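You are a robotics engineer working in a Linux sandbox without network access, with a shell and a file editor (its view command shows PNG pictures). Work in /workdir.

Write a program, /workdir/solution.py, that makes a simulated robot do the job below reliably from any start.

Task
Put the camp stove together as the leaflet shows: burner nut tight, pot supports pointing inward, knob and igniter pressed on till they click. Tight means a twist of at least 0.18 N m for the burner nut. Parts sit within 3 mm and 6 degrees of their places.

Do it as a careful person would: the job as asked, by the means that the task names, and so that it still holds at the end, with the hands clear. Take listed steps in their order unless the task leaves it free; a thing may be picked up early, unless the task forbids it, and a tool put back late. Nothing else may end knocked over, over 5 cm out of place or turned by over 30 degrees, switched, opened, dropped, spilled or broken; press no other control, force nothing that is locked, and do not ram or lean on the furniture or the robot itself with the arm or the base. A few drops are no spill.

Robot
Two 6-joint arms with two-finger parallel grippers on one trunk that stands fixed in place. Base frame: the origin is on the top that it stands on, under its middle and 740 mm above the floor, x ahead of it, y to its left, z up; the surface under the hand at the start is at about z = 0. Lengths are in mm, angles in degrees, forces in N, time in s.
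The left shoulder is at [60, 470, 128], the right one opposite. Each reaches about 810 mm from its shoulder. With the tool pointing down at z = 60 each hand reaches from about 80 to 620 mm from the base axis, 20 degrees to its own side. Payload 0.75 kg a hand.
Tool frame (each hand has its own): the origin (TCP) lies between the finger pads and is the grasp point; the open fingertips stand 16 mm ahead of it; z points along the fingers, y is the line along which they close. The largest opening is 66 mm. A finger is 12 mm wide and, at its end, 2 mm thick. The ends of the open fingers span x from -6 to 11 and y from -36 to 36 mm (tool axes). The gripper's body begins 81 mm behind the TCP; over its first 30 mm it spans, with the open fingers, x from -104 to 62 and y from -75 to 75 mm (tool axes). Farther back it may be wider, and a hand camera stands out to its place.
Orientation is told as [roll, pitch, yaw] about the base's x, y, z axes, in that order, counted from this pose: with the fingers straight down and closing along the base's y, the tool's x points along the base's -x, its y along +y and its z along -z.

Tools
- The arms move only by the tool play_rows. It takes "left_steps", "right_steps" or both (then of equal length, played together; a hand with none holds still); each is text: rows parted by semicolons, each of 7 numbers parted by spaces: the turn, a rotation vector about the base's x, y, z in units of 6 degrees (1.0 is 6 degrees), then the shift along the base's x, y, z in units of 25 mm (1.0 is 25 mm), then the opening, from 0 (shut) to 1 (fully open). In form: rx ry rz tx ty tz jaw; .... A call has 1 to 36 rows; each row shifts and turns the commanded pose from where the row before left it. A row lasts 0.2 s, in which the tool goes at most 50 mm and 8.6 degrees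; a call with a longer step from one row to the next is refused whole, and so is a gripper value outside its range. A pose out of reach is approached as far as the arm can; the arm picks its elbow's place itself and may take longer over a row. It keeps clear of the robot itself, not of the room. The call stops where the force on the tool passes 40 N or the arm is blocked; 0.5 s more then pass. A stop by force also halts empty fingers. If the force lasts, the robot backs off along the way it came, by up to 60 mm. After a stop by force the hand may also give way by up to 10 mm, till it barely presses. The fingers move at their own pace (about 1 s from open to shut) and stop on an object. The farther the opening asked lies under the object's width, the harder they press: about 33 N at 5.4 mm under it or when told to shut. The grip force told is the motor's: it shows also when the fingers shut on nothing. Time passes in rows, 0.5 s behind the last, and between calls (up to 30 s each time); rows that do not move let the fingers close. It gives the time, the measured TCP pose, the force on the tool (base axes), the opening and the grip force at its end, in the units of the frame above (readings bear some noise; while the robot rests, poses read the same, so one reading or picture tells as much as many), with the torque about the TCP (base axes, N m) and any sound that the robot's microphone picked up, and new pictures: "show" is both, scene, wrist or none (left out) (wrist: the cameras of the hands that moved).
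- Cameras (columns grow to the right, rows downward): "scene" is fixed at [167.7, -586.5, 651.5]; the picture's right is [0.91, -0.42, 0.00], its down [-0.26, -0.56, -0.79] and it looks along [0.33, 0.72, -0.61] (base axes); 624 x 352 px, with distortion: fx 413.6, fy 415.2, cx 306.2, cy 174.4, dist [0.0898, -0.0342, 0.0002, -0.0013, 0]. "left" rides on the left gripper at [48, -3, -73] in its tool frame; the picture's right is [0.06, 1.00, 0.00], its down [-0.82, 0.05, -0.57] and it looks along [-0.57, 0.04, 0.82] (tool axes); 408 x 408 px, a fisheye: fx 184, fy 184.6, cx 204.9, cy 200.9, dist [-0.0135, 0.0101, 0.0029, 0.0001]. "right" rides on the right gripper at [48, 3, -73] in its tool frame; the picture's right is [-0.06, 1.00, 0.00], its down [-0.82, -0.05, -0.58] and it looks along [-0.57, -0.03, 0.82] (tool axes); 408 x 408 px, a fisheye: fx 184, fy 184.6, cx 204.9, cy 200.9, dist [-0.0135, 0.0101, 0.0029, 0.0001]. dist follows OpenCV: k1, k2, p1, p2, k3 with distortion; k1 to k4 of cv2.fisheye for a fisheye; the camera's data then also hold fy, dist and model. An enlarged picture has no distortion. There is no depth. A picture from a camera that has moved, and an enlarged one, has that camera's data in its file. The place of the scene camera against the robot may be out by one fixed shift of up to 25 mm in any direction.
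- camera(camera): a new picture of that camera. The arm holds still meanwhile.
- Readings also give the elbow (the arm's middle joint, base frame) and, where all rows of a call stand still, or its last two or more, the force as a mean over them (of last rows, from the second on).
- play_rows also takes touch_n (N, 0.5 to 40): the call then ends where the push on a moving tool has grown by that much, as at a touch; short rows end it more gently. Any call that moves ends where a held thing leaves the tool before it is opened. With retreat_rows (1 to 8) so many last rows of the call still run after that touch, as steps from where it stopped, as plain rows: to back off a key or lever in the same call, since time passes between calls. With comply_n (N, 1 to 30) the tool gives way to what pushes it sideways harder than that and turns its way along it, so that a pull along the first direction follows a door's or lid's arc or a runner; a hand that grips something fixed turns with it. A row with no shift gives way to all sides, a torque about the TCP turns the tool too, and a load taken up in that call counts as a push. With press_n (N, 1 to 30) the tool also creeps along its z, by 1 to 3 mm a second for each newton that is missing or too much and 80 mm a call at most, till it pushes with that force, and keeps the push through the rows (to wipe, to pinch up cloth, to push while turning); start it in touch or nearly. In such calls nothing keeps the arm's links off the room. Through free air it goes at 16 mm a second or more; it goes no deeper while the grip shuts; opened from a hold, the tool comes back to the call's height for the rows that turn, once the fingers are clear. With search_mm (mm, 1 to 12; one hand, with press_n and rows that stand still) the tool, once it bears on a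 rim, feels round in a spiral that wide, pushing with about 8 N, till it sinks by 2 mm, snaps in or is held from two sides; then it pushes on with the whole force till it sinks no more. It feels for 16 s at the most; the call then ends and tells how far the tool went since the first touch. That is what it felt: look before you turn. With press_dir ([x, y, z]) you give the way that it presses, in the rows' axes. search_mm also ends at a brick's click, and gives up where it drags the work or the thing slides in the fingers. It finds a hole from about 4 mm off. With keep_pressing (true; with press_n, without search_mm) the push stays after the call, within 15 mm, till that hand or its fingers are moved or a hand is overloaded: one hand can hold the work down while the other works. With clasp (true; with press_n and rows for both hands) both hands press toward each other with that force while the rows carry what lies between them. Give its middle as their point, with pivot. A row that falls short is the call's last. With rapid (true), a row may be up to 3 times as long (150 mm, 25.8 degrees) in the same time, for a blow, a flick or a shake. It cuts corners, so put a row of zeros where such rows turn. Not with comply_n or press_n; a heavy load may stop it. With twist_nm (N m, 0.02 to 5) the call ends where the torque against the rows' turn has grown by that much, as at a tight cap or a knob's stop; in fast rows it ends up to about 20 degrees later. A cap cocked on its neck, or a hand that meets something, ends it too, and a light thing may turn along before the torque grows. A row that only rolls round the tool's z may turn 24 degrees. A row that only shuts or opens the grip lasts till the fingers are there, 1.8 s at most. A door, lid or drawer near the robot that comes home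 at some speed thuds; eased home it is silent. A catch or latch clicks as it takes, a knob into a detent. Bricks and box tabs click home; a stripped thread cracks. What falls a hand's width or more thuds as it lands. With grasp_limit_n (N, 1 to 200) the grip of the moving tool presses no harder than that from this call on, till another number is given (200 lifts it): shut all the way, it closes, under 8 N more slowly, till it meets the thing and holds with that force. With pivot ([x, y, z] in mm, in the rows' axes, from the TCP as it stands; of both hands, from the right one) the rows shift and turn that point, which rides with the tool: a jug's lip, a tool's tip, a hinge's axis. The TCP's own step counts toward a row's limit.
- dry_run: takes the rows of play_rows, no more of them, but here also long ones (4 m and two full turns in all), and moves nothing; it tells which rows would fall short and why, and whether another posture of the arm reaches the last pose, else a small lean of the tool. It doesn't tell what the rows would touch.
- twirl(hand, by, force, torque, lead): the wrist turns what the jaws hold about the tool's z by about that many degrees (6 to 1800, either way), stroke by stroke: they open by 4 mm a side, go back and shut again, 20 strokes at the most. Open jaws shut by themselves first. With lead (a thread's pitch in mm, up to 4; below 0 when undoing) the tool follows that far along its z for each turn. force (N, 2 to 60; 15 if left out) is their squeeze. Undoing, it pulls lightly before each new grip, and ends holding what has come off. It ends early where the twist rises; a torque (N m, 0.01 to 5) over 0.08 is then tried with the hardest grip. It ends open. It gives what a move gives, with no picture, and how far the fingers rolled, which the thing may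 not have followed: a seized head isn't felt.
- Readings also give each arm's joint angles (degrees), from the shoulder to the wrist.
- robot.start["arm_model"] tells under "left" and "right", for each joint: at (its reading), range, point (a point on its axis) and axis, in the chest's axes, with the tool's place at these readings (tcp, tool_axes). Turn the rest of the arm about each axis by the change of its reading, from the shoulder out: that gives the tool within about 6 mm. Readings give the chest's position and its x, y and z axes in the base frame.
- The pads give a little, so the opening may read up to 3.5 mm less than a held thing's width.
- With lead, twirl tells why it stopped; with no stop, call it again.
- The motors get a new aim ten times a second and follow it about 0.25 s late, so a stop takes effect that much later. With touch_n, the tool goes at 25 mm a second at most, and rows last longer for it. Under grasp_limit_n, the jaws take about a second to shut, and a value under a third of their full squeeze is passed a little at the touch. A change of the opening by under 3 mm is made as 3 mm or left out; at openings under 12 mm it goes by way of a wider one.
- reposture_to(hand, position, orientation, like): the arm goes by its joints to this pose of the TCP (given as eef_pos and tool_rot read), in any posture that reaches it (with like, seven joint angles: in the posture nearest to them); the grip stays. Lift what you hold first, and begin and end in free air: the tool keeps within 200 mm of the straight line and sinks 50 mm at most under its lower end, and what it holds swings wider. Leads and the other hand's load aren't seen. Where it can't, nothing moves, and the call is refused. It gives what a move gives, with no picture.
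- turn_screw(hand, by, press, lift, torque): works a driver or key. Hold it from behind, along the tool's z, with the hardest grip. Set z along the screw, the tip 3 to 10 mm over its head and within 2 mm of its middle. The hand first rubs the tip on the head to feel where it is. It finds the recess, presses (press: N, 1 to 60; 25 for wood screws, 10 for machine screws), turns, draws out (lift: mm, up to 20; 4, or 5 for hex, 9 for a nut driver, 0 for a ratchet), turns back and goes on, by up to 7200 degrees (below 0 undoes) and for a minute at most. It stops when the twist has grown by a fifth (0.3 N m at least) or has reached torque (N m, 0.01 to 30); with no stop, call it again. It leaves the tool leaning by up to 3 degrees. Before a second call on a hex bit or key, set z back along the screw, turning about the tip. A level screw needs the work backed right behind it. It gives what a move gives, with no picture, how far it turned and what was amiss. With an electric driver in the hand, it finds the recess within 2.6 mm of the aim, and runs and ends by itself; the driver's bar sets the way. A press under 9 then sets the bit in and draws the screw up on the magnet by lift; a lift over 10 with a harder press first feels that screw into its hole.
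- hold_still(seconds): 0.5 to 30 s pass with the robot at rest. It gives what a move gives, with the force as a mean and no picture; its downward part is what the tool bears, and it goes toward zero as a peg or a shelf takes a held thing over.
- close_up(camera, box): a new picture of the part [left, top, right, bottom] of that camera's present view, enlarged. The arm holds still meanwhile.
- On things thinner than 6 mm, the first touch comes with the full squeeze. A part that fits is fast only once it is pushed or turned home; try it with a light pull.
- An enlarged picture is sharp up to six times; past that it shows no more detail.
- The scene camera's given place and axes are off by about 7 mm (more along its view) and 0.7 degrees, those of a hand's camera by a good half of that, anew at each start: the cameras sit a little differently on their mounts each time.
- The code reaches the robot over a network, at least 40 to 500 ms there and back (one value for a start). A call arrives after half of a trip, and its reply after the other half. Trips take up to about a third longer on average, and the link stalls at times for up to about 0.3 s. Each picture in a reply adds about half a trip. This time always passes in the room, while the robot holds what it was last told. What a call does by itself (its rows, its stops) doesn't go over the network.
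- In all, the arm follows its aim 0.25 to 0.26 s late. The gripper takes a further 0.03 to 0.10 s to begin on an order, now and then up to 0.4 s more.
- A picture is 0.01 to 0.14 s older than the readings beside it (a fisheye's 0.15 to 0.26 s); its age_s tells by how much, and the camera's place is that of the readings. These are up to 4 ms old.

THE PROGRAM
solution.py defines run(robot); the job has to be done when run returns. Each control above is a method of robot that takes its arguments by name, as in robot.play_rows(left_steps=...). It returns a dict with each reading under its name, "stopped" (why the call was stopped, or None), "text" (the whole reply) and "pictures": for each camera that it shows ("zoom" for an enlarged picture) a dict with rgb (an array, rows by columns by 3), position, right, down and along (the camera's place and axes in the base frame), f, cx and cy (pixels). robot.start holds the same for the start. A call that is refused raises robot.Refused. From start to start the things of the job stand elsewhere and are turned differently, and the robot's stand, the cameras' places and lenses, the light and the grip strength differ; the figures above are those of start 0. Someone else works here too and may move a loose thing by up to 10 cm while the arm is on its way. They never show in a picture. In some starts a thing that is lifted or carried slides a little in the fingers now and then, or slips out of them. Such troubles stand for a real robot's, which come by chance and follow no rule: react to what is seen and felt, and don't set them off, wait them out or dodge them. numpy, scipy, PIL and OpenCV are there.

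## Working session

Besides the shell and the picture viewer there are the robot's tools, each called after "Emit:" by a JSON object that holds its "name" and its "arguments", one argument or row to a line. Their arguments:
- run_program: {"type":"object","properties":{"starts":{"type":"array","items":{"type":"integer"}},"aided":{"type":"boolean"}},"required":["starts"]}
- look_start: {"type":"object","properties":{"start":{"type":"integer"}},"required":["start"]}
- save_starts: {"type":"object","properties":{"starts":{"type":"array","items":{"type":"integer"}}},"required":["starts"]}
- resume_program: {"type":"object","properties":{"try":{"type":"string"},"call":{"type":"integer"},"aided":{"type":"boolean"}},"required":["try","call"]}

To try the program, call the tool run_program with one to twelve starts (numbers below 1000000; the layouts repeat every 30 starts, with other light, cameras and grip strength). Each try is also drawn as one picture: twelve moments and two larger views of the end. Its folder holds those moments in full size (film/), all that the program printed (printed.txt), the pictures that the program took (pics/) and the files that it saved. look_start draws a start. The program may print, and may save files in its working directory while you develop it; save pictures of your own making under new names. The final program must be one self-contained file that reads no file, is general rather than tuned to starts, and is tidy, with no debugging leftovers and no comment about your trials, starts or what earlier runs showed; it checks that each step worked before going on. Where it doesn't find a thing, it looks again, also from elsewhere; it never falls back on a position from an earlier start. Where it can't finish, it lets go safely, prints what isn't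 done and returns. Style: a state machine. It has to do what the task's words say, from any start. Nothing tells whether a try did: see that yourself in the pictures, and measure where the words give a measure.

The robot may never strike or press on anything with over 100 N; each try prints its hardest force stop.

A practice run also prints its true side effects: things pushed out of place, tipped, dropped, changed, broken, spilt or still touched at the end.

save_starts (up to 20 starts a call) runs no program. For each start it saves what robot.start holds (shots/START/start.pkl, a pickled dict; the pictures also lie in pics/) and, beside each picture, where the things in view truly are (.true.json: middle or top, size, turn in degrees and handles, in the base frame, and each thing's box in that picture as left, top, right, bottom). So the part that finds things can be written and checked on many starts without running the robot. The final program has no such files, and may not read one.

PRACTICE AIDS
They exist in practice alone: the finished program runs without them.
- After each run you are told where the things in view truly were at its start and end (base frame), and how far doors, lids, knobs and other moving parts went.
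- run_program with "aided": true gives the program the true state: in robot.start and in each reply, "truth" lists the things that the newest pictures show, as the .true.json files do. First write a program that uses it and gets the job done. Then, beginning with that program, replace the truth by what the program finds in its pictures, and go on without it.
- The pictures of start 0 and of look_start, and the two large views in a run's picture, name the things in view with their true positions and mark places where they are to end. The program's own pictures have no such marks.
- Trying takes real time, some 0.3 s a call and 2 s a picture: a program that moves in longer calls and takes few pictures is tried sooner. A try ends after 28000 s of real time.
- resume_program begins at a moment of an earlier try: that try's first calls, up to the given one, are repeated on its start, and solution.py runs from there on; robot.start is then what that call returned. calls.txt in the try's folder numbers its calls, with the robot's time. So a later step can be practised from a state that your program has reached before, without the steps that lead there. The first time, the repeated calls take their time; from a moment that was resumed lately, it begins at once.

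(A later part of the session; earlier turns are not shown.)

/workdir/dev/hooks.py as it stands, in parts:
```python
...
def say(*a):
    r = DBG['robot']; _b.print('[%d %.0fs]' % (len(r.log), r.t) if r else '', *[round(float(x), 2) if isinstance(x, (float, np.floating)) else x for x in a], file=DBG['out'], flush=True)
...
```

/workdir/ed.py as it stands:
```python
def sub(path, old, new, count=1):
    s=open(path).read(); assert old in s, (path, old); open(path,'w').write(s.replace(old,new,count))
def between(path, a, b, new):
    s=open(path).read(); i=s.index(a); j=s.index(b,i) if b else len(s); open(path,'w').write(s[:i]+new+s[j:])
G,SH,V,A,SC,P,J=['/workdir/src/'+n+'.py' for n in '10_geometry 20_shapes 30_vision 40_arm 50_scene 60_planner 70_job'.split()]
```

```bash
cd /workdir
head -60 runs/013_start0/say.txt | cut -c1-200
```

```text
[0 0s] PREPARE
[3 7s]     see fingers 0.99 75 at [277.2 432.3 210.1] off [ 0.1 -0.1 -0.1 -2.2  0.4  7.2]
[4 7s]     see fingers 0.97 73 at [ 277.6 -433.9  221.8] off [-0.2 -0.   0.3 -2.6 -2.7 -3. ]
[4 7s] SURVEY
[6 12s]     seek GREEN 0.9 [472.2  82.4] -120
[7 12s]     see stove base 0.92 241 at [473.   86.8   7.4] off [ 2.6 -1.5  3.4 -4.2 -1.4  7.4]
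[7 12s]   missing ['wooden block', 'air collar', 'wind guard', 'burner head', 'flame disc', 'burner nut', 'igniter', 'gas knob'] leaflet None
[7 12s] CALIBRATE
[9 18s]     seek GREEN 0.83 [486.6  76.1] -120
[10 18s]     see stove base 0.90 236 at [486.3  81.2  12.6] off [ 3.4 -1.2  3.1 -4.3 -2.8 12.6]
[11 18s]     see stove base 0.90 236 at [486.4  81.3  12.6] off [ 3.4 -1.3 -0.  -0.1 -0.  12.6]
[11 18s]    cal 0.2 [ 0.  -0.1  0.4  0.4  3.2 -0.1 -0.   0.  -0.   0.  -0.  -0. ] [ 468.4  101.3 -116.9]
[13 24s]     see stove base 0.95 244 at [462.7  96.3   0.7] off [-0.1 -0.2  0.1  7.  -2.8  0.7]
[13 24s]    cal 0.5 [-0.   0.1  0.2  0.6  3.2  3.5 -0.   0.   0.   0.  -0.  -0. ] [ 461.4   92.9 -120.4]
[15 28s]     see stove base 0.86 226 at [461.6  93.1  -0.2] off [-0.  -0.1 -0.  -0.3  0.1 -0.2]
[15 28s]    cal 0.4 [-0.   0.1  0.2  0.7  3.3  3.6  0.   0.   0.  -0.  -0.  -0. ] [ 461.7   92.7 -120.6]
[17 34s]     see stove base 0.92 217 at [461.6  92.1  -0.1] off [-0.3  0.1  0.1  0.6  0.3 -0.1]
[17 34s]    cal 0.9 [ 0.   0.1  0.2  0.7  3.1  3.7  0.1  0.1  0.  -0.4  0.1  0. ] [ 462.2   92.1 -120.6]
[19 44s]     see stove base 0.93 210 at [461.8  92.6   0.1] off [-0.1  0.1 -0.1 -0.3 -0.6  0.1]
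[19 44s]    cal 0.6 [ 0.   0.1  0.2  0.7  3.1  3.7  0.   0.1  0.  -0.3  0.2  0. ] [ 462.    92.2 -120.7]
[22 56s]     seek GREEN 0.56 [474.3  68.4] -120
[23 56s]     see stove base 0.31 82 at [487.   95.7  -6.8] off [ -0.7   0.8  -5.3 -15.8  19.7  -6.8]
[23 56s] !!! calibrate: the stove is not where it was
[23 56s] RECOVER
[25 61s] SURVEY
[28 67s]     seek GREEN 0.9 [459.3  94.4] -120
[29 67s]     see stove base 0.90 238 at [462.4  91.8  -0.2] off [ 0.1 -0.1 -0.7  0.6  4.  -0.2]
[29 67s]   missing ['wooden block', 'air collar', 'wind guard', 'burner head', 'flame disc', 'burner nut', 'igniter', 'gas knob'] leaflet None
[29 67s] CALIBRATE
[31 72s]     seek GREEN 0.9 [459.7  93.9] -120
[32 72s]     see stove base 0.90 238 at [462.5  92.2   0.2] off [ 0.1  0.1 -0.6  0.1  3.3  0.2]
[33 72s]     see stove base 0.91 239 at [462.5  92.1   0. ] off [0.1 0.  0.  0.1 0.1 0. ]
[33 72s]    cal 0.2 [-0.  -0.1  0.4  0.5  3.2 -0.  -0.   0.  -0.   0.  -0.  -0. ] [ 467.8  101.2 -116.9]
[35 78s]     see stove base 0.94 242 at [463.   96.8   0.2] off [-0.1 -0.  -0.   6.1 -2.3  0.2]
[35 78s]    cal 0.5 [-0.  -0.1  0.5  0.5  3.2  3.6 -0.   0.   0.   0.   0.  -0. ] [ 460.4   92.9 -120.5]
[37 82s]     see stove base 0.86 226 at [460.5  93.5  -0.4] off [-0.  -0.1 -0.  -0.6 -0.2 -0.4]
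[37 82s]    cal 0.4 [-0.   0.   0.3  0.6  3.3  3.8  0.   0.1  0.1 -0.   0.   0. ] [ 460.9   92.6 -120.7]
[39 88s]     see stove base 0.91 216 at [460.9  92.1  -0. ] off [-0.3  0.   0.1  0.5  0.3 -0. ]
[39 88s]    cal 0.7 [ 0.   0.   0.3  0.7  3.1  3.8  0.1  0.1  0.  -0.3  0.1  0. ] [ 461.5   92.2 -120.7]
[41 98s]     see stove base 0.93 212 at [461.5  92.7  -0. ] off [-0.2  0.1 -0.1 -0.5 -0.3 -0. ]
[41 98s]    cal 0.6 [ 0.  -0.   0.4  0.6  3.1  3.8  0.1  0.1  0.  -0.4  0.2  0. ] [ 461.5   92.2 -120.7]
[44 110s]     seek GREEN 0.55 [472.9  67.7] -120
[45 110s]     see stove base 0.33 84 at [465.6  64.   13.1] off [-0.3 -2.  -4.8 22.2 17.9 13.1]
[45 110s] !!! calibrate: the stove is not where it was
[45 110s] RECOVER
[47 115s] SURVEY
[50 122s]     seek GREEN 0.89 [457.3  94.3] -120
[51 122s]     see stove base 0.90 238 at [461.5  92.   -0.7] off [ 0.1 -0.  -0.7 -0.2  4.8 -0.7]
[51 122s]   missing ['wooden block', 'air collar', 'wind guard', 'burner head', 'flame disc', 'burner nut', 'igniter', 'gas knob'] leaflet None
[51 122s] CALIBRATE
[53 126s]     seek GREEN 0.9 [458.3  95.1] -120
[54 126s]     see stove base 0.91 239 at [461.7  92.1  -0.2] off [ 0.1  0.  -0.7  0.9  4.4 -0.2]
[55 126s]     see stove base 0.90 238 at [461.8  92.   -0.5] off [ 0.1 -0.  -0.   0.1  0.1 -0.5]
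[55 126s]    cal 0.2 [ 0.  -0.1  0.4  0.6  3.3 -0.  -0.   0.  -0.   0.  -0.  -0. ] [ 467.9  101.5 -116.9]
[57 132s]     see stove base 0.94 243 at [462.9  97.2   0.5] off [-0.1  0.  -0.   6.1 -2.5  0.5]
[57 132s]    cal 0.6 [ 0.  -0.   0.3  0.6  3.2  3.7 -0.   0.   0.   0.   0.  -0. ] [ 460.6   92.8 -120.6]
[59 137s]     see stove base 0.86 227 at [460.7  93.   -0.4] off [-0.  -0.1 -0.  -0.2 -0.  -0.4]
[59 137s]    cal 0.3 [-0.   0.1  0.2  0.6  3.3  3.7 -0.   0.1  0.1 -0.   0.  -0. ] [ 461.1   92.4 -120.7]
[61 143s]     see stove base 0.92 219 at [461.1  92.2  -0.2] off [-0.3  0.1  0.1  0.1  0.1 -0.2]
[61 143s]    cal 0.8 [-0.   0.   0.2  0.7  3.1  3.7  0.1  0.2  0.  -0.2  0.1  0. ] [ 461.6   92.2 -120.7]
```

```bash
cd /workdir && sed -n 1,260p runs/013_start6/say.txt | cut -c1-170
```

```text
[0 0s] PREPARE
[3 6s]     see fingers 0.98 74 at [273.8 433.4 213. ] off [ 0.1  0.  -0.1  1.7  0.6  5.7]
[4 6s]     see fingers 0.98 74 at [ 268.6 -435.5  231.9] off [  0.2  -0.   -0.4   7.   -2.  -10.3]
[4 6s] SURVEY
[6 10s]     seek GREEN 0.34 [529.6  63.7] -170
[8 13s]     seek GREEN 0.9 [333.3 -23.3] -80
[9 13s]     see stove base 0.91 239 at [334.8 -24.1   5.8] off [-3.8 -1.2 -6.   1.1  1.4  5.8]
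[9 13s]   missing ['wooden block', 'air collar', 'wind guard', 'burner head', 'flame disc', 'burner nut', 'igniter', 'gas knob'] leaflet None
[9 13s] CALIBRATE
[11 17s]     seek GREEN 0.85 [332.2  -7.4] -80
[12 17s]     see stove base 0.93 245 at [336.  -14.1  -2.5] off [-3.8 -0.4 -5.5  7.2  2.6 -2.5]
[13 17s]     see stove base 0.93 244 at [336.1 -14.   -2.4] off [-3.8 -0.6  0.  -0.   0.  -2.4]
[13 17s]    cal 0.2 [-0.   0.3 -0.   3.6 -1.3 -0.  -0.1 -0.  -0.   0.  -0.   0. ] [364.8  -8.6 -85.4]
[15 22s]     see stove base 0.91 222 at [360.7 -11.5  -0.1] off [-0.2  0.1 -0.   2.6 -4.3 -0.1]
[15 22s]    cal 0.5 [ 0.   0.3 -0.   3.6 -1.5  2.7 -0.1 -0.   0.  -0.  -0.   0. ] [358.1 -14.3 -88.2]
[17 25s]     see stove base 0.85 195 at [357.8 -14.3   0.1] off [ 0.1 -0.1  0.  -0.  -0.3  0.1]
[17 25s]    cal 0.5 [ 0.   0.4 -0.1  3.5 -1.4  2.7 -0.1 -0.   0.   0.  -0.   0. ] [357.9 -14.2 -88.1]
[19 30s]     see stove base 0.97 211 at [358.3 -14.6   0.3] off [-0.2 -0.6 -0.   0.5  0.4  0.3]
[19 30s]    cal 1.0 [ 0.   0.5 -0.2  3.6 -1.1  2.6 -0.1 -0.3  0.   0.2  0.1 -0. ] [358.1 -13.2 -88. ]
[21 38s]     see stove base 0.93 200 at [357.7 -12.5   0.4] off [ 0.1 -0.1 -0.  -0.8 -0.4  0.4]
[21 38s]    cal 0.8 [-0.   0.5 -0.2  3.6 -1.   2.6 -0.1 -0.3  0.   0.4  0.4 -0. ] [357.9 -12.8 -88. ]
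[24 50s]     seek GREEN 0.74 [337.1 -30.8] -90
[25 50s]     see stove base 0.93 213 at [339.5 -26.2  -3.1] off [-1.7 -0.2 -1.5 -4.6  2.4 -3.1]
[26 50s]     see stove base 0.93 213 at [339.5 -26.2  -3.1] off [-1.7 -0.2 -0.  -0.   0.  -3.1]
[26 50s]    cal 0.1 [ 0.6 -0.  -0.1 -1.3 -0.9 -1.2  0.  -0.  -0.   0.  -0.   0. ] [344.5 -20.8 -89.6]
[28 54s]     see stove base 0.92 239 at [344.4 -21.1  -0.2] off [-0.1 -0.1  0.   0.3 -0.1 -0.2]
[28 54s]    cal 0.5 [ 0.6 -0.2  0.2 -1.4 -1.1 -1.2  0.  -0.  -0.  -0.   0.   0. ] [344.3 -21.  -89.7]
[30 58s]     see stove base 0.77 179 at [345.7 -21.5   0.1] off [ 0.1  0.1 -0.3  0.5  1.4  0.1]
[30 58s]    cal 1.1 [ 0.8 -0.2  0.2 -1.7 -1.1 -1.1 -0.2 -0.  -0.  -0.   0.  -0. ] [344.3 -21.2 -89.6]
[32 63s]     see stove base 0.94 227 at [344.3 -21.3   0.1] off [ 0.2 -0.2  0.   0.1  0.   0.1]
[32 63s]    cal 0.6 [ 0.7 -0.2  0.1 -1.5 -1.  -1.2 -0.1 -0.  -0.   0.   0.1 -0. ] [344.3 -21.1 -89.6]
[34 72s]     see stove base 0.95 240 at [344.  -21.3  -0.1] off [ 0.1  0.   0.   0.2 -0.2 -0.1]
[34 72s]    cal 0.4 [ 0.7 -0.2  0.1 -1.5 -1.  -1.2 -0.1 -0.  -0.   0.   0.2 -0. ] [344.1 -21.3 -89.6]
[34 72s] SURVEY
[36 76s]     seek GREY 0.39 [524.5 -52.9] 5
[37 76s]     see pot support 0.31 39 at [483.5 -88.6   6.1] off [ 0.5 -0.  -1.1 -0.1 -0.4  0.1]
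[37 76s]     seek BRASS 0.97 [ 86.5 103.1] 0
[38 76s]     see air collar 0.86 86 at [ 84.8 107.9  -1. ] off [-0.5 -0.4 -0.  -1.6  4.7 -1. ]
[38 76s]     see burner nut 0.54 52 at [ 79.6 117.3  -9.1] off [-0.2 -0.4  0.  -6.8 14.1 -9.1]
[38 76s]     seek GREY 0.66 [516.5  41.1] 0
[39 76s]     see wind guard 0.23 43 at [519.3  43.7   3.8] off [ 0.7 -0.   0.   2.8  2.6  3.8]
[39 76s]     seek COPPER 0.96 [184.5 177.1] 0
[40 76s]     see burner head 0.30 37 at [185.2 176.1  -0.5] off [ 0.6  0.5  0.   0.7 -1.  -0.5]
[40 76s]     seek DARK 0.93 [136.5   9.1] 0
[41 76s]     see flame disc 0.82 101 at [135.3  11.4  -1.3] off [-0.1  0.6 -0.  -1.2  2.2 -1.3]
[41 76s]     seek BRASS 0.3 [ 20.5 -30.9] 0
[41 76s]     seek DARK 0.89 [ 354.5 -132.9] 0
[42 76s]     see igniter 0.75 104 at [ 343.5 -131.3    8.8] off [ 0.7  0.2 -0.   1.2  1.5  5.5]
[42 76s]     see igniter 0.14 19 at [ 347.7 -140.9    4.7] off [13.7 -0.6  0.   5.3 -0.9  6.1]
[42 76s]     see igniter 0.27 38 at [ 363.7 -154.5   10.9] off [-0.1  1.6 -0.  -0.9 -9.3 -5.2]
[42 76s]     see igniter 0.19 25 at [ 370.4 -137.3   12.9] off [-12.7   0.1  -0.   -2.9  -8.1   2. ]
[42 76s]     see igniter 0.45 58 at [ 384.5 -132.     8.8] off [  1.3   0.2  -0.    1.2  -0.9 -13.6]
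[42 76s]     see igniter 0.17 22 at [ 373.  -125.3    8. ] off [ 9.1 -0.2  0.   2.   7.8 -2. ]
[42 76s]     see igniter 0.22 32 at [ 364.6 -121.6    9. ] off [ 0.1 -1.8  0.   1.  10.2  5.2]
[42 76s]     see igniter 0.18 25 at [ 346.2 -119.4    9.4] off [-14.9   0.    0.    0.6   3.7   1.2]
[42 76s]     seek RED 0.42 [502.5 -14.9] 0
[43 76s]     see gas knob 0.26 33 at [504.7  -6.9   5.5] off [ 0.6  0.6 -0.   2.2  8.   5.5]
[45 82s]     seek GREY 0.49 [327.3 -33.3] 0
[46 82s]     see pot support 0.16 18 at [293.1 -72.5  10.6] off [-0.8  0.5  6.  -9.8  6.7  4.6]
[46 82s]     seek GREY 0.88 [327.3 136.7] 0
[47 82s]     see wind guard 0.84 159 at [327.1 137.   -0.3] off [ 0.2 -0.   0.  -0.2  0.4 -0.3]
[47 82s]     seek COPPER 0.33 [545.3 -11.3] 0
[47 82s]     seek BRASS 0.3 [227.3 -13.3] 0
[47 82s]     seek RED 0.4 [513.3 -11.3] 0
[49 85s]     seek GREY 0.44 [ 681.9 -128.4] 90
[50 85s]     see pot support 0.33 42 at [648.6 -74.3   8.5] off [-0.  -0.4  6.3 10.1  0.9  2.5]
[50 85s]     seek COPPER 0.39 [541.9   1.6] 0
[50 85s]     seek BRASS 0.36 [519.9 179.6] 0
[50 85s]     seek RED 0.45 [507.9 151.6] 0
[51 85s]     see gas knob 0.25 31 at [499.4 159.9  -0.4] off [ 0.1 -1.1 -0.  -8.6  8.4 -0.4]
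[53 89s]     seek GREY 0.44 [ 680.2 -401.5] 90
[54 89s]     see pot support 0.14 18 at [ 646.7 -362.3    4.6] off [-0.2  0.4 -1.6 -4.8  1.  -1.4]
[54 89s]     seek COPPER 0.3 [572.2 -79.5] 0
[54 89s]     seek BRASS 0.3 [542.2 -79.5] 0
[54 89s]     seek RED 0.78 [ 704.2 -507.5] 0
[55 89s]     see gas knob 0.36 32 at [ 692.5 -493.9   -3. ] off [  0.2   0.3  -0.  -11.7  13.6  -3. ]
[57 92s]     seek GREY 0.52 [ 304.4 -243.4] 95
[58 92s]     see pot support 0.71 79 at [ 276.5 -287.8    4.1] off [ 0.4  1.4  1.  -2.3  0.8 -1.9]
[58 92s]     seek COPPER 0.47 [ 616.4 -483.4] 0
[59 92s]     see burner head 0.15 18 at [ 630.6 -485.9    2.5] off [-0.5  0.2 -0.  14.2 -2.5  2.5]
[59 92s]     seek BRASS 0.3 [278.4 -57.4] 0
[59 92s]     seek RED 0.55 [ 660.4 -569.4] 0
[60 92s]     see gas knob 0.25 29 at [ 648.4 -555.5   -3. ] off [ -0.5   0.3   0.  -12.   14.   -3. ]
[62 96s]     seek COPPER 0.3 [  40.9 -395.5] 0
[62 96s]     seek BRASS 0.3 [  26.9 -381.5] 0
[62 96s]     seek RED 0.3 [  30.9 -381.5] 0
[65 102s]     seek COPPER 0.99 [185.5 193.8] 0
[66 102s]     see burner head 0.81 99 at [185.4 197.3  -0.6] off [-0.3  0.  -0.  -0.   3.5 -0.6]
[66 102s]     seek BRASS 0.3 [21.5 31.8] 0
[66 102s]     seek RED 0.98 [405.5 233.8] 0
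[67 102s]     see gas knob 0.79 100 at [413.5 240.6  -1.5] off [ 0.  -0.2  0.   8.   6.8 -1.5]
[69 104s]     seek BRASS 1.0 [342.5 270.9] 0
[70 104s]     see air collar 0.38 38 at [343.  273.6  -3.7] off [ 1.2  0.1 -0.   0.6  2.7 -3.7]
[70 104s]     see burner nut 0.79 76 at [343.2 274.   -1.1] off [ 0.4 -0.8  0.   0.7  3.1 -1.1]
[78 113s]   missing [] leaflet [616. 160.   0.]
[78 113s] PLAN LIFT air collar seat right t10 [ 85. 109.  22.] q[59.  2. 66. -2.] c0.0 -> right t10 [345. -20.  44.] q[76.  2. 61. -2.] c0.1
[78 113s] GRIP
[81 124s]     see air collar 0.71 69 at [ 83.8 105.5  -1.8] off [-0.2  0.   0.  -1.1 -2.4 -1.8]
[82 124s]       truth brass air collar [154.0, 156.0, 9.0] 145.0 0
[83 126s]     see air collar 0.00 0 at [ 83.8 105.5   0. ] off [0. 0. 0. 0. 0. 0.]
[83 126s] !!! grip: the air collar is not where it was
[83 126s] RECOVER
[85 130s] SURVEY
[88 139s]     seek BRASS 1.0 [153.9 159.5] 0
[89 139s]     see air collar 0.88 88 at [157.6 156.7  -2.3] off [ 0.2 -0.1  0.   3.7 -2.8 -2.3]
[89 139s]     see burner nut 0.51 49 at [162.4 150.4 -12.8] off [  1.    0.2  -0.    8.5  -9.  -12.8]
[89 139s]   missing [] leaflet [616. 160.   0.]
[89 139s] PLAN LIFT air collar seat left t10 [157. 155.  22.] q[128. -15.  43.  58.] c0.1 -> left t10 [345. -23.  44.] q[63. -4. 67. -3.] c0.1
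[89 139s] GRIP
[91 144s]     see air collar 0.92 91 at [155.8 157.3  -1.2] off [ 0.2 -0.   0.  -1.9  0.6 -1.2]
[93 147s]     see air collar 0.81 81 at [155.3 157.6  -0. ] off [-0.  -0.  -0.  -0.5  0.2 -0. ]
[94 150s]    settle True [-0.6 -0.5 -0.3]
[95 151s]    jaw 0 F [0.7 0.5 4.1] tw 0.006 w 22.8
[95 151s] LIFT
[96 151s]       truth brass air collar [153.0, 158.0, 29.0] 144.0 0
[97 153s]       truth brass air collar [152.0, 156.0, 128.0] 144.0 0
[98 156s]     see air collar 0.96 63 at [154.5 158.2 119.1] off [-0.  -0.  -0.  -0.3  0.5 -0.5]
[98 156s] INSERT
[99 156s]       truth brass air collar [342.0, -23.0, 123.0] -156.0 1
[100 159s]     see stove base 0.94 200 at [343.7 -21.2  -0.1] off [-0.1  0.1  0.  -0.1 -0.4 -0.1]
[101 159s]       truth brass air collar [341.0, -22.0, 102.0] -156.0 0
[102 162s]     see stove base 0.94 191 at [343.5 -21.2  -0.3] off [-0.1  0.1 -0.1 -0.  -0.3 -0.3]
[103 162s]     see air collar 0.92 61 at [342.4 -21.7  92. ] off [ 0. -0. -0. -0.  0.  0.]
[104 163s]    settle True [-0.1 -0.   2.2]
[105 163s]     see stove base 0.95 192 at [343.6 -21.2  -0. ] off [-0.1  0.1 -0.   0.   0.1 -0. ]
[106 163s]     see air collar 0.93 62 at [343.1 -21.7  91.4] off [-0.  0.  0. -0. -0.  0.]
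[107 163s]       truth brass air collar [342.0, -22.0, 88.0] -156.0 0
[107 166s]    touch [-0.1  0.  -0.2  0.3 -0.1 56.2] F [ 6.4 -9.8  0.9] tw -0.051 w 22.8
[108 166s]       truth brass air collar [343.0, -21.0, 35.0] -156.0 0
[108 170s]    touch [-0.2 -0.3  0.1 -0.2  0.8  3.3] F [ 1.1 -2.2  1.8] tw -0.017 w 22.8
[109 170s]       truth brass air collar [342.0, -20.0, 32.0] -156.0 0
[109 172s]    press 3 [-0.2 -0.3  0.1 -1.2  0.8 -0.4] F [-0.2 -2.9  0.5] tw -0.044 w 22.8
[112 177s] CHECK
[114 179s]     see stove base 0.94 247 at [343.3 -20.3   0.2] off [-0.1  0.   0.3 -0.9 -0.3  0.2]
[115 179s]     see air collar 0.90 57 at [343.1 -20.1  21. ] off [-0.6  0.7  0.  -0.3 -0.3 -1.1]
[115 179s] PLAN LIFT wind guard seat left t10 [328. 136.  20.] q[108.  -3.  45.  -4.] c0.0 -> left t10 [344. -22.  60.] q[62. -3. 69. -3.] c0.0
[115 179s] GRIP
[117 183s]     see wind guard 0.84 150 at [327.7 135.8  -0.9] off [-0.3 -0.2 -0.   0.6 -1.2 -0.9]
[119 186s]     see wind guard 0.88 159 at [327.1 135.6  -0.7] off [-0.1  0.1 -0.  -0.6 -0.2 -0.7]
[121 189s]    settle True [ 0.5 -0.2 -0.2]
[122 190s]    jaw 0 F [-2.1  3.4  0.5] tw 0.057 w 56.2
[122 190s] LIFT
[123 190s]       truth wind guard [325.0, 135.0, 22.0] 6.0 0
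[124 192s]       truth wind guard [325.0, 132.0, 127.0] 6.0 0
[125 195s]     see wind guard 0.80 120 at [327.2 132.8 119.7] off [-0.1  0.   0.   0.4  0.4 -0.2]
[125 195s] INSERT
[126 195s]       truth wind guard [340.0, -20.0, 125.0] -4.0 0
[127 198s]     see stove base 0.94 188 at [343.3 -20.4   0. ] off [-0.1  0.   0.   0.1  0.   0. ]
[128 198s]       truth wind guard [343.0, -22.0, 102.0] -3.0 0
[129 200s]     see stove base 0.94 188 at [343.2 -20.3  -0.4] off [-0.2  0.1 -0.  -0.  -0.1 -0.4]
[130 200s]     see wind guard 0.82 123 at [344.5 -22.   95.2] off [-0.  -0.1 -0.   0.   0.  -0. ]
[131 200s]       truth wind guard [342.0, -22.0, 94.0] -3.0 0
[134 205s]    settle False [-0.4 -0.8 -0.1]
[135 205s]     see stove base 0.94 187 at [342.9 -20.2  -0.3] off [-0.1  0.  -0.  -0.1 -0.3 -0.3]
[136 205s]     see wind guard 0.84 125 at [342.4 -21.6  88.7] off [ 0. -0. -0.  0.  0. -0.]
[137 205s]       truth wind guard [341.0, -21.0, 93.0] -3.0 0
[138 207s]       truth wind guard [340.0, -20.0, 96.0] -4.0 0
[140 210s]    settle False [-0.6  0.7 -1. ]
[141 210s]     see stove base 0.94 187 at [343.1 -20.2  -0.3] off [-0.1  0.1 -0.  -0.   0.3 -0.3]
[142 210s]     see wind guard 0.81 121 at [341.8 -19.9  87.9] off [-0. -0. -0.  0. -0. -0.]
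[143 212s]    settle True [-0.3  0.2 -1.2]
[144 212s]       truth wind guard [343.0, -21.0, 89.0] -3.0 0
[144 214s]    touch [ 0.1 -0.4  0.1  1.1  0.8 41.2] F [ 1.4 -2.7  2.1] tw 0.056 w 55.9
[145 214s]       truth wind guard [343.0, -21.0, 54.0] -4.0 1
[145 217s]    touch [ 0.2 -0.6 -0.4  0.4  0.8  6.5] F [ 1.2 -1.2  1.9] tw 0.038 w 55.9
[146 219s]    press 3 [ 0.1 -0.5 -0.1 -0.5  0.9  4.6] F [ 3.6 -4.2  1. ] tw -0.017 w 56.2
[147 219s]       truth wind guard [342.0, -18.0, 47.0] -3.0 0
[147 221s]    press 8 [ 0.1  0.2 -0.1 -2.   1.3 -0.8] F [0.  0.3 1.6] tw 0.016 w 56.2
[150 226s] CHECK
[152 228s]     see stove base 0.94 249 at [342.6 -18.6  -0.2] off [-0.1  0.1  0.6 -1.6 -0.5 -0.2]
[153 228s]     see wind guard 0.77 138 at [342.8 -18.3  39.1] off [ 0.3 -0.6  0.  -0.3  0.1 -0.8]
[153 228s] PLAN LIFT burner head seat left t10 [186. 196.  30.] q[135.  -2.  38. -10.] c0.0 -> left t10 [343. -20.  73.] q[61. -3. 71. -4.] c0.0
[153 228s] GRIP
[155 233s]     see burner head 0.80 97 at [185.4 196.9  -0.1] off [ 0.1  0.  -0.  -0.  -0.4 -0.1]
[157 236s]     see burner head 0.86 105 at [185.  196.3  -0.4] off [ 0.1  0.3 -0.  -0.4 -0.6 -0.4]
[159 239s]    settle True [ 0.7 -0.3  0.5]
[160 240s]    jaw 0 F [ 2.  -3.9 -1. ] tw -0.019 w 36.9
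[160 240s] LIFT
[161 240s]       truth copper burner head [180.0, 198.0, 28.0] 1.0 0
[162 242s]       truth copper burner head [181.0, 197.0, 132.0] 1.0 1
[163 245s]     see burner head 0.87 87 at [183.7 198.6 119.9] off [ 0.   0.1 -0.  -0.7  0.5 -0. ]
[163 245s] INSERT
[164 245s]       truth copper burner head [340.0, -20.0, 125.0] 2.0 0
[165 249s]     see stove base 0.94 195 at [342.7 -18.4  -0.1] off [-0.1  0.   0.  -0.1  0.1 -0.1]
[166 249s]       truth copper burner head [341.0, -20.0, 104.0] 2.0 0
[167 251s]     see stove base 0.93 186 at [342.7 -18.3   0. ] off [-0.1  0.  -0.  -0.2  0.1  0. ]
[168 251s]     see burner head 0.88 87 at [342.4 -19.7  91.7] off [-0.1  0.  -0.   0.  -0.  -0. ]
[169 251s]       truth copper burner head [341.0, -18.0, 100.0] 2.0 0
[171 254s]       truth copper burner head [342.0, -18.0, 105.0] 2.0 0
[172 256s]    settle False [ 0.4 -0.4  3.2]
[173 256s]     see stove base 0.93 185 at [342.9 -18.3  -0.2] off [-0.1  0.1  0.   0.   0.1 -0.2]
[174 256s]     see burner head 0.87 87 at [343.  -18.9  92.4] off [ 0. -0. -0. -0.  0.  0.]
[175 256s]       truth copper burner head [341.0, -19.0, 100.0] 2.0 0
[177 259s]       truth copper burner head [343.0, -21.0, 107.0] 2.0 1
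[178 260s]       truth copper burner head [340.0, -18.0, 98.0] 2.0 0
[178 261s]    settle False [-1.   0.7 -3.8]
[179 261s]     see stove base 0.93 188 at [342.8 -18.4  -0.3] off [-0.1  0.1 -0.   0.1 -0.1 -0.3]
[180 261s]     see burner head 0.87 87 at [341.5 -18.   85.2] off [-0.  0. -0. -0. -0. -0.]
[182 263s]       truth copper burner head [342.0, -19.0, 104.0] 2.0 0
[184 265s]       truth copper burner head [341.0, -19.0, 98.0] 2.0 0
[184 266s]    settle False [-0.2 -0.1 -3.1]
[185 266s]       truth copper burner head [341.0, -18.0, 89.0] 2.0 0
[185 268s]    touch [ 0.   0.1 -0.3 -0.8  0.3 33.8] F [ 1.8 -2.9  2.2] tw -0.009 w 36.9
[186 268s]       truth copper burner head [341.0, -18.0, 60.0] 2.0 1
[186 271s]    touch [-0.1 -0.5  0.2  0.1  0.6  3.9] F [ 3.  -3.5  2.3] tw -0.013 w 36.9
[187 273s]    press 3 [-0.1 -0.6  0.2 -0.1  0.6  2.1] F [ 6.7 -9.7  4.5] tw -0.026 w 36.9
[188 273s]       truth copper burner head [341.0, -16.0, 54.0] 3.0 0
[188 275s]    press 8 [-0.   0.1  0.2 -2.6  1.2 -1.5] F [ 2.2 -3.9  5.5] tw -0.018 w 36.9
[191 280s] CHECK
[193 281s]     see stove base 0.94 246 at [342.  -16.2   0.1] off [-0.1  0.   0.7 -2.2 -0.7  0.1]
[194 281s]     see burner head 0.91 71 at [342.2 -16.1  41.6] off [ 0.   0.1  0.  -0.2  0.1 -1.5]
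[194 281s] PLAN LIFT flame disc seat right t0 [136.  15.  18.] q[80.  2. 66.  2.] c0.9 -> right t0 [344. -13.  83.] q[56.  2. 84. -3.] c0.0
[194 281s] GRIP
[197 292s]     see flame disc 0.76 87 at [134.8   9.1  -1.5] off [ 0.3 -0.1 -0.  -0.5 -2.2 -1.5]
[199 295s]     see flame disc 0.70 81 at [135.6   9.1  -1.9] off [-0.4  0.3  0.   0.8 -0.1 -1.9]
[202 299s]    settle True [ 0.2 -0.7 -1.1]
[203 301s]    jaw 0 F [1.7 7.4 0.1] tw -0.010 w 44.8
[203 301s] LIFT
[204 301s]       truth flame disc [132.0, 10.0, 17.0] -2.0 0
[205 303s]       truth flame disc [132.0, 11.0, 126.0] -2.0 0
[206 305s]     see flame disc 0.77 76 at [132.2  11.1 119.9] off [-0.   0.3  0.  -0.5  0.2 -0.1]
[206 305s] INSERT
[207 305s]       truth flame disc [342.0, -16.0, 127.0] -20.0 1
[208 308s]     see stove base 0.96 189 at [342.1 -16.1  -0. ] off [-0.  -0.1  0.1 -0.1  0.  -0. ]
[209 308s]       truth flame disc [340.0, -16.0, 100.0] -20.0 1
[210 311s]     see stove base 0.96 179 at [342.  -16.6  -0.2] off [-0.  -0.1 -0.1  0.5 -0.1 -0.2]
[211 311s]     see flame disc 0.73 73 at [340.6 -15.8  94.1] off [-0.  -0.3  0.   0.  -0.  -0.1]
[212 311s]       truth flame disc [339.0, -16.0, 95.0] -20.0 1
[214 314s]    settle True [0.3 0.  0.7]
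[215 314s]     see stove base 0.96 180 at [342.2 -16.4  -0.2] off [-0.1 -0.1  0.  -0.1  0.2 -0.2]
[216 314s]     see flame disc 0.73 73 at [342.1 -16.2  89.1] off [-0.   0.2 -0.  -0.   0.   0. ]
[217 314s]       truth flame disc [342.0, -16.0, 83.0] -20.0 1
[217 317s]    touch [-0.1 -0.2 -0.   1.3 -0.5 12.1] F [0.2 0.4 1.8] tw -0.010 w 44.8
[218 317s]       truth flame disc [341.0, -16.0, 71.0] -20.0 1
[218 319s]    touch [-0.2 -0.2  0.   0.7 -0.2 -0.5] F [0.3 1.1 5.5] tw -0.019 w 44.8
[219 321s]    press 3 [-0.2 -0.3 -0.1  0.7 -0.3 -0.7] F [-2.6 -2.3  6.1] tw 0.059 w 44.8
[222 325s] CHECK
[224 327s]     see stove base 0.95 250 at [342.  -16.3  -0. ] off [-0.1 -0.1  0.  -0.2 -0.2 -0. ]
[225 327s]     see flame disc 0.76 77 at [342.3 -15.6  65.7] off [ 0.9  1.4  0.  -0.5  0.3 -0.2]
[225 327s] PLAN LIFT burner nut seat left t10 [345. 273.  19.] q[127.  -2.  38.  -9.] c0.3 -> left t10 [343. -18.  94.] q[60. -3. 74. -5.] c0.1
[225 327s] GRIP
[228 335s]     see burner nut 0.87 82 at [343.  273.7  -2.2] off [ 0.1  0.2 -0.  -0.2 -0.3 -2.2]
[230 338s]     see burner nut 0.87 82 at [342.7 273.7  -1.5] off [-0.   0.2  0.  -0.2 -0.  -1.5]
[231 340s]    settle True [ 0.   0.8 -0.2]
[232 342s]    jaw 0 F [ 0.9 -1.9  5.2] tw -0.085 w 24.7
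[232 342s] LIFT
[233 342s]       truth burner nut [340.0, 276.0, 23.0] 69.0 0
[234 343s]       truth burner nut [339.0, 274.0, 128.0] 69.0 0
[235 346s]     see burner nut 0.94 61 at [343.1 274.4 121.1] off [ 0.1  0.  -0.  -0.2  0.5 -0. ]
[235 346s] INSERT
[236 346s]       truth burner nut [342.0, -17.0, 122.0] 40.0 0
[237 349s]     see stove base 0.94 199 at [342.2 -16.5  -0.1] off [-0.1  0.1 -0.   0.2  0.2 -0.1]
[238 349s]       truth burner nut [342.0, -16.0, 97.0] 41.0 1
[239 352s]     see stove base 0.94 191 at [341.8 -16.5  -0.1] off [-0.1  0.1 -0.   0.  -0.3 -0.1]
[240 352s]     see burner nut 0.89 57 at [343.1 -16.   90.4] off [ 0.2  0.  -0.  -0.1  0.1  0.2]
[243 354s]       truth burner nut [341.0, -17.0, 97.0] 40.0 0
[244 357s]    settle False [0.1 0.7 1.4]
[245 357s]     see stove base 0.94 192 at [341.9 -16.2   0.1] off [-0.1  0.1  0.  -0.2  0.1  0.1]
[246 357s]     see burner nut 0.89 57 at [341.6 -16.1  90.9] off [ 0. -0. -0.  0.  0. -0.]
[247 357s]       truth burner nut [341.0, -17.0, 88.0] 53.0 0
```

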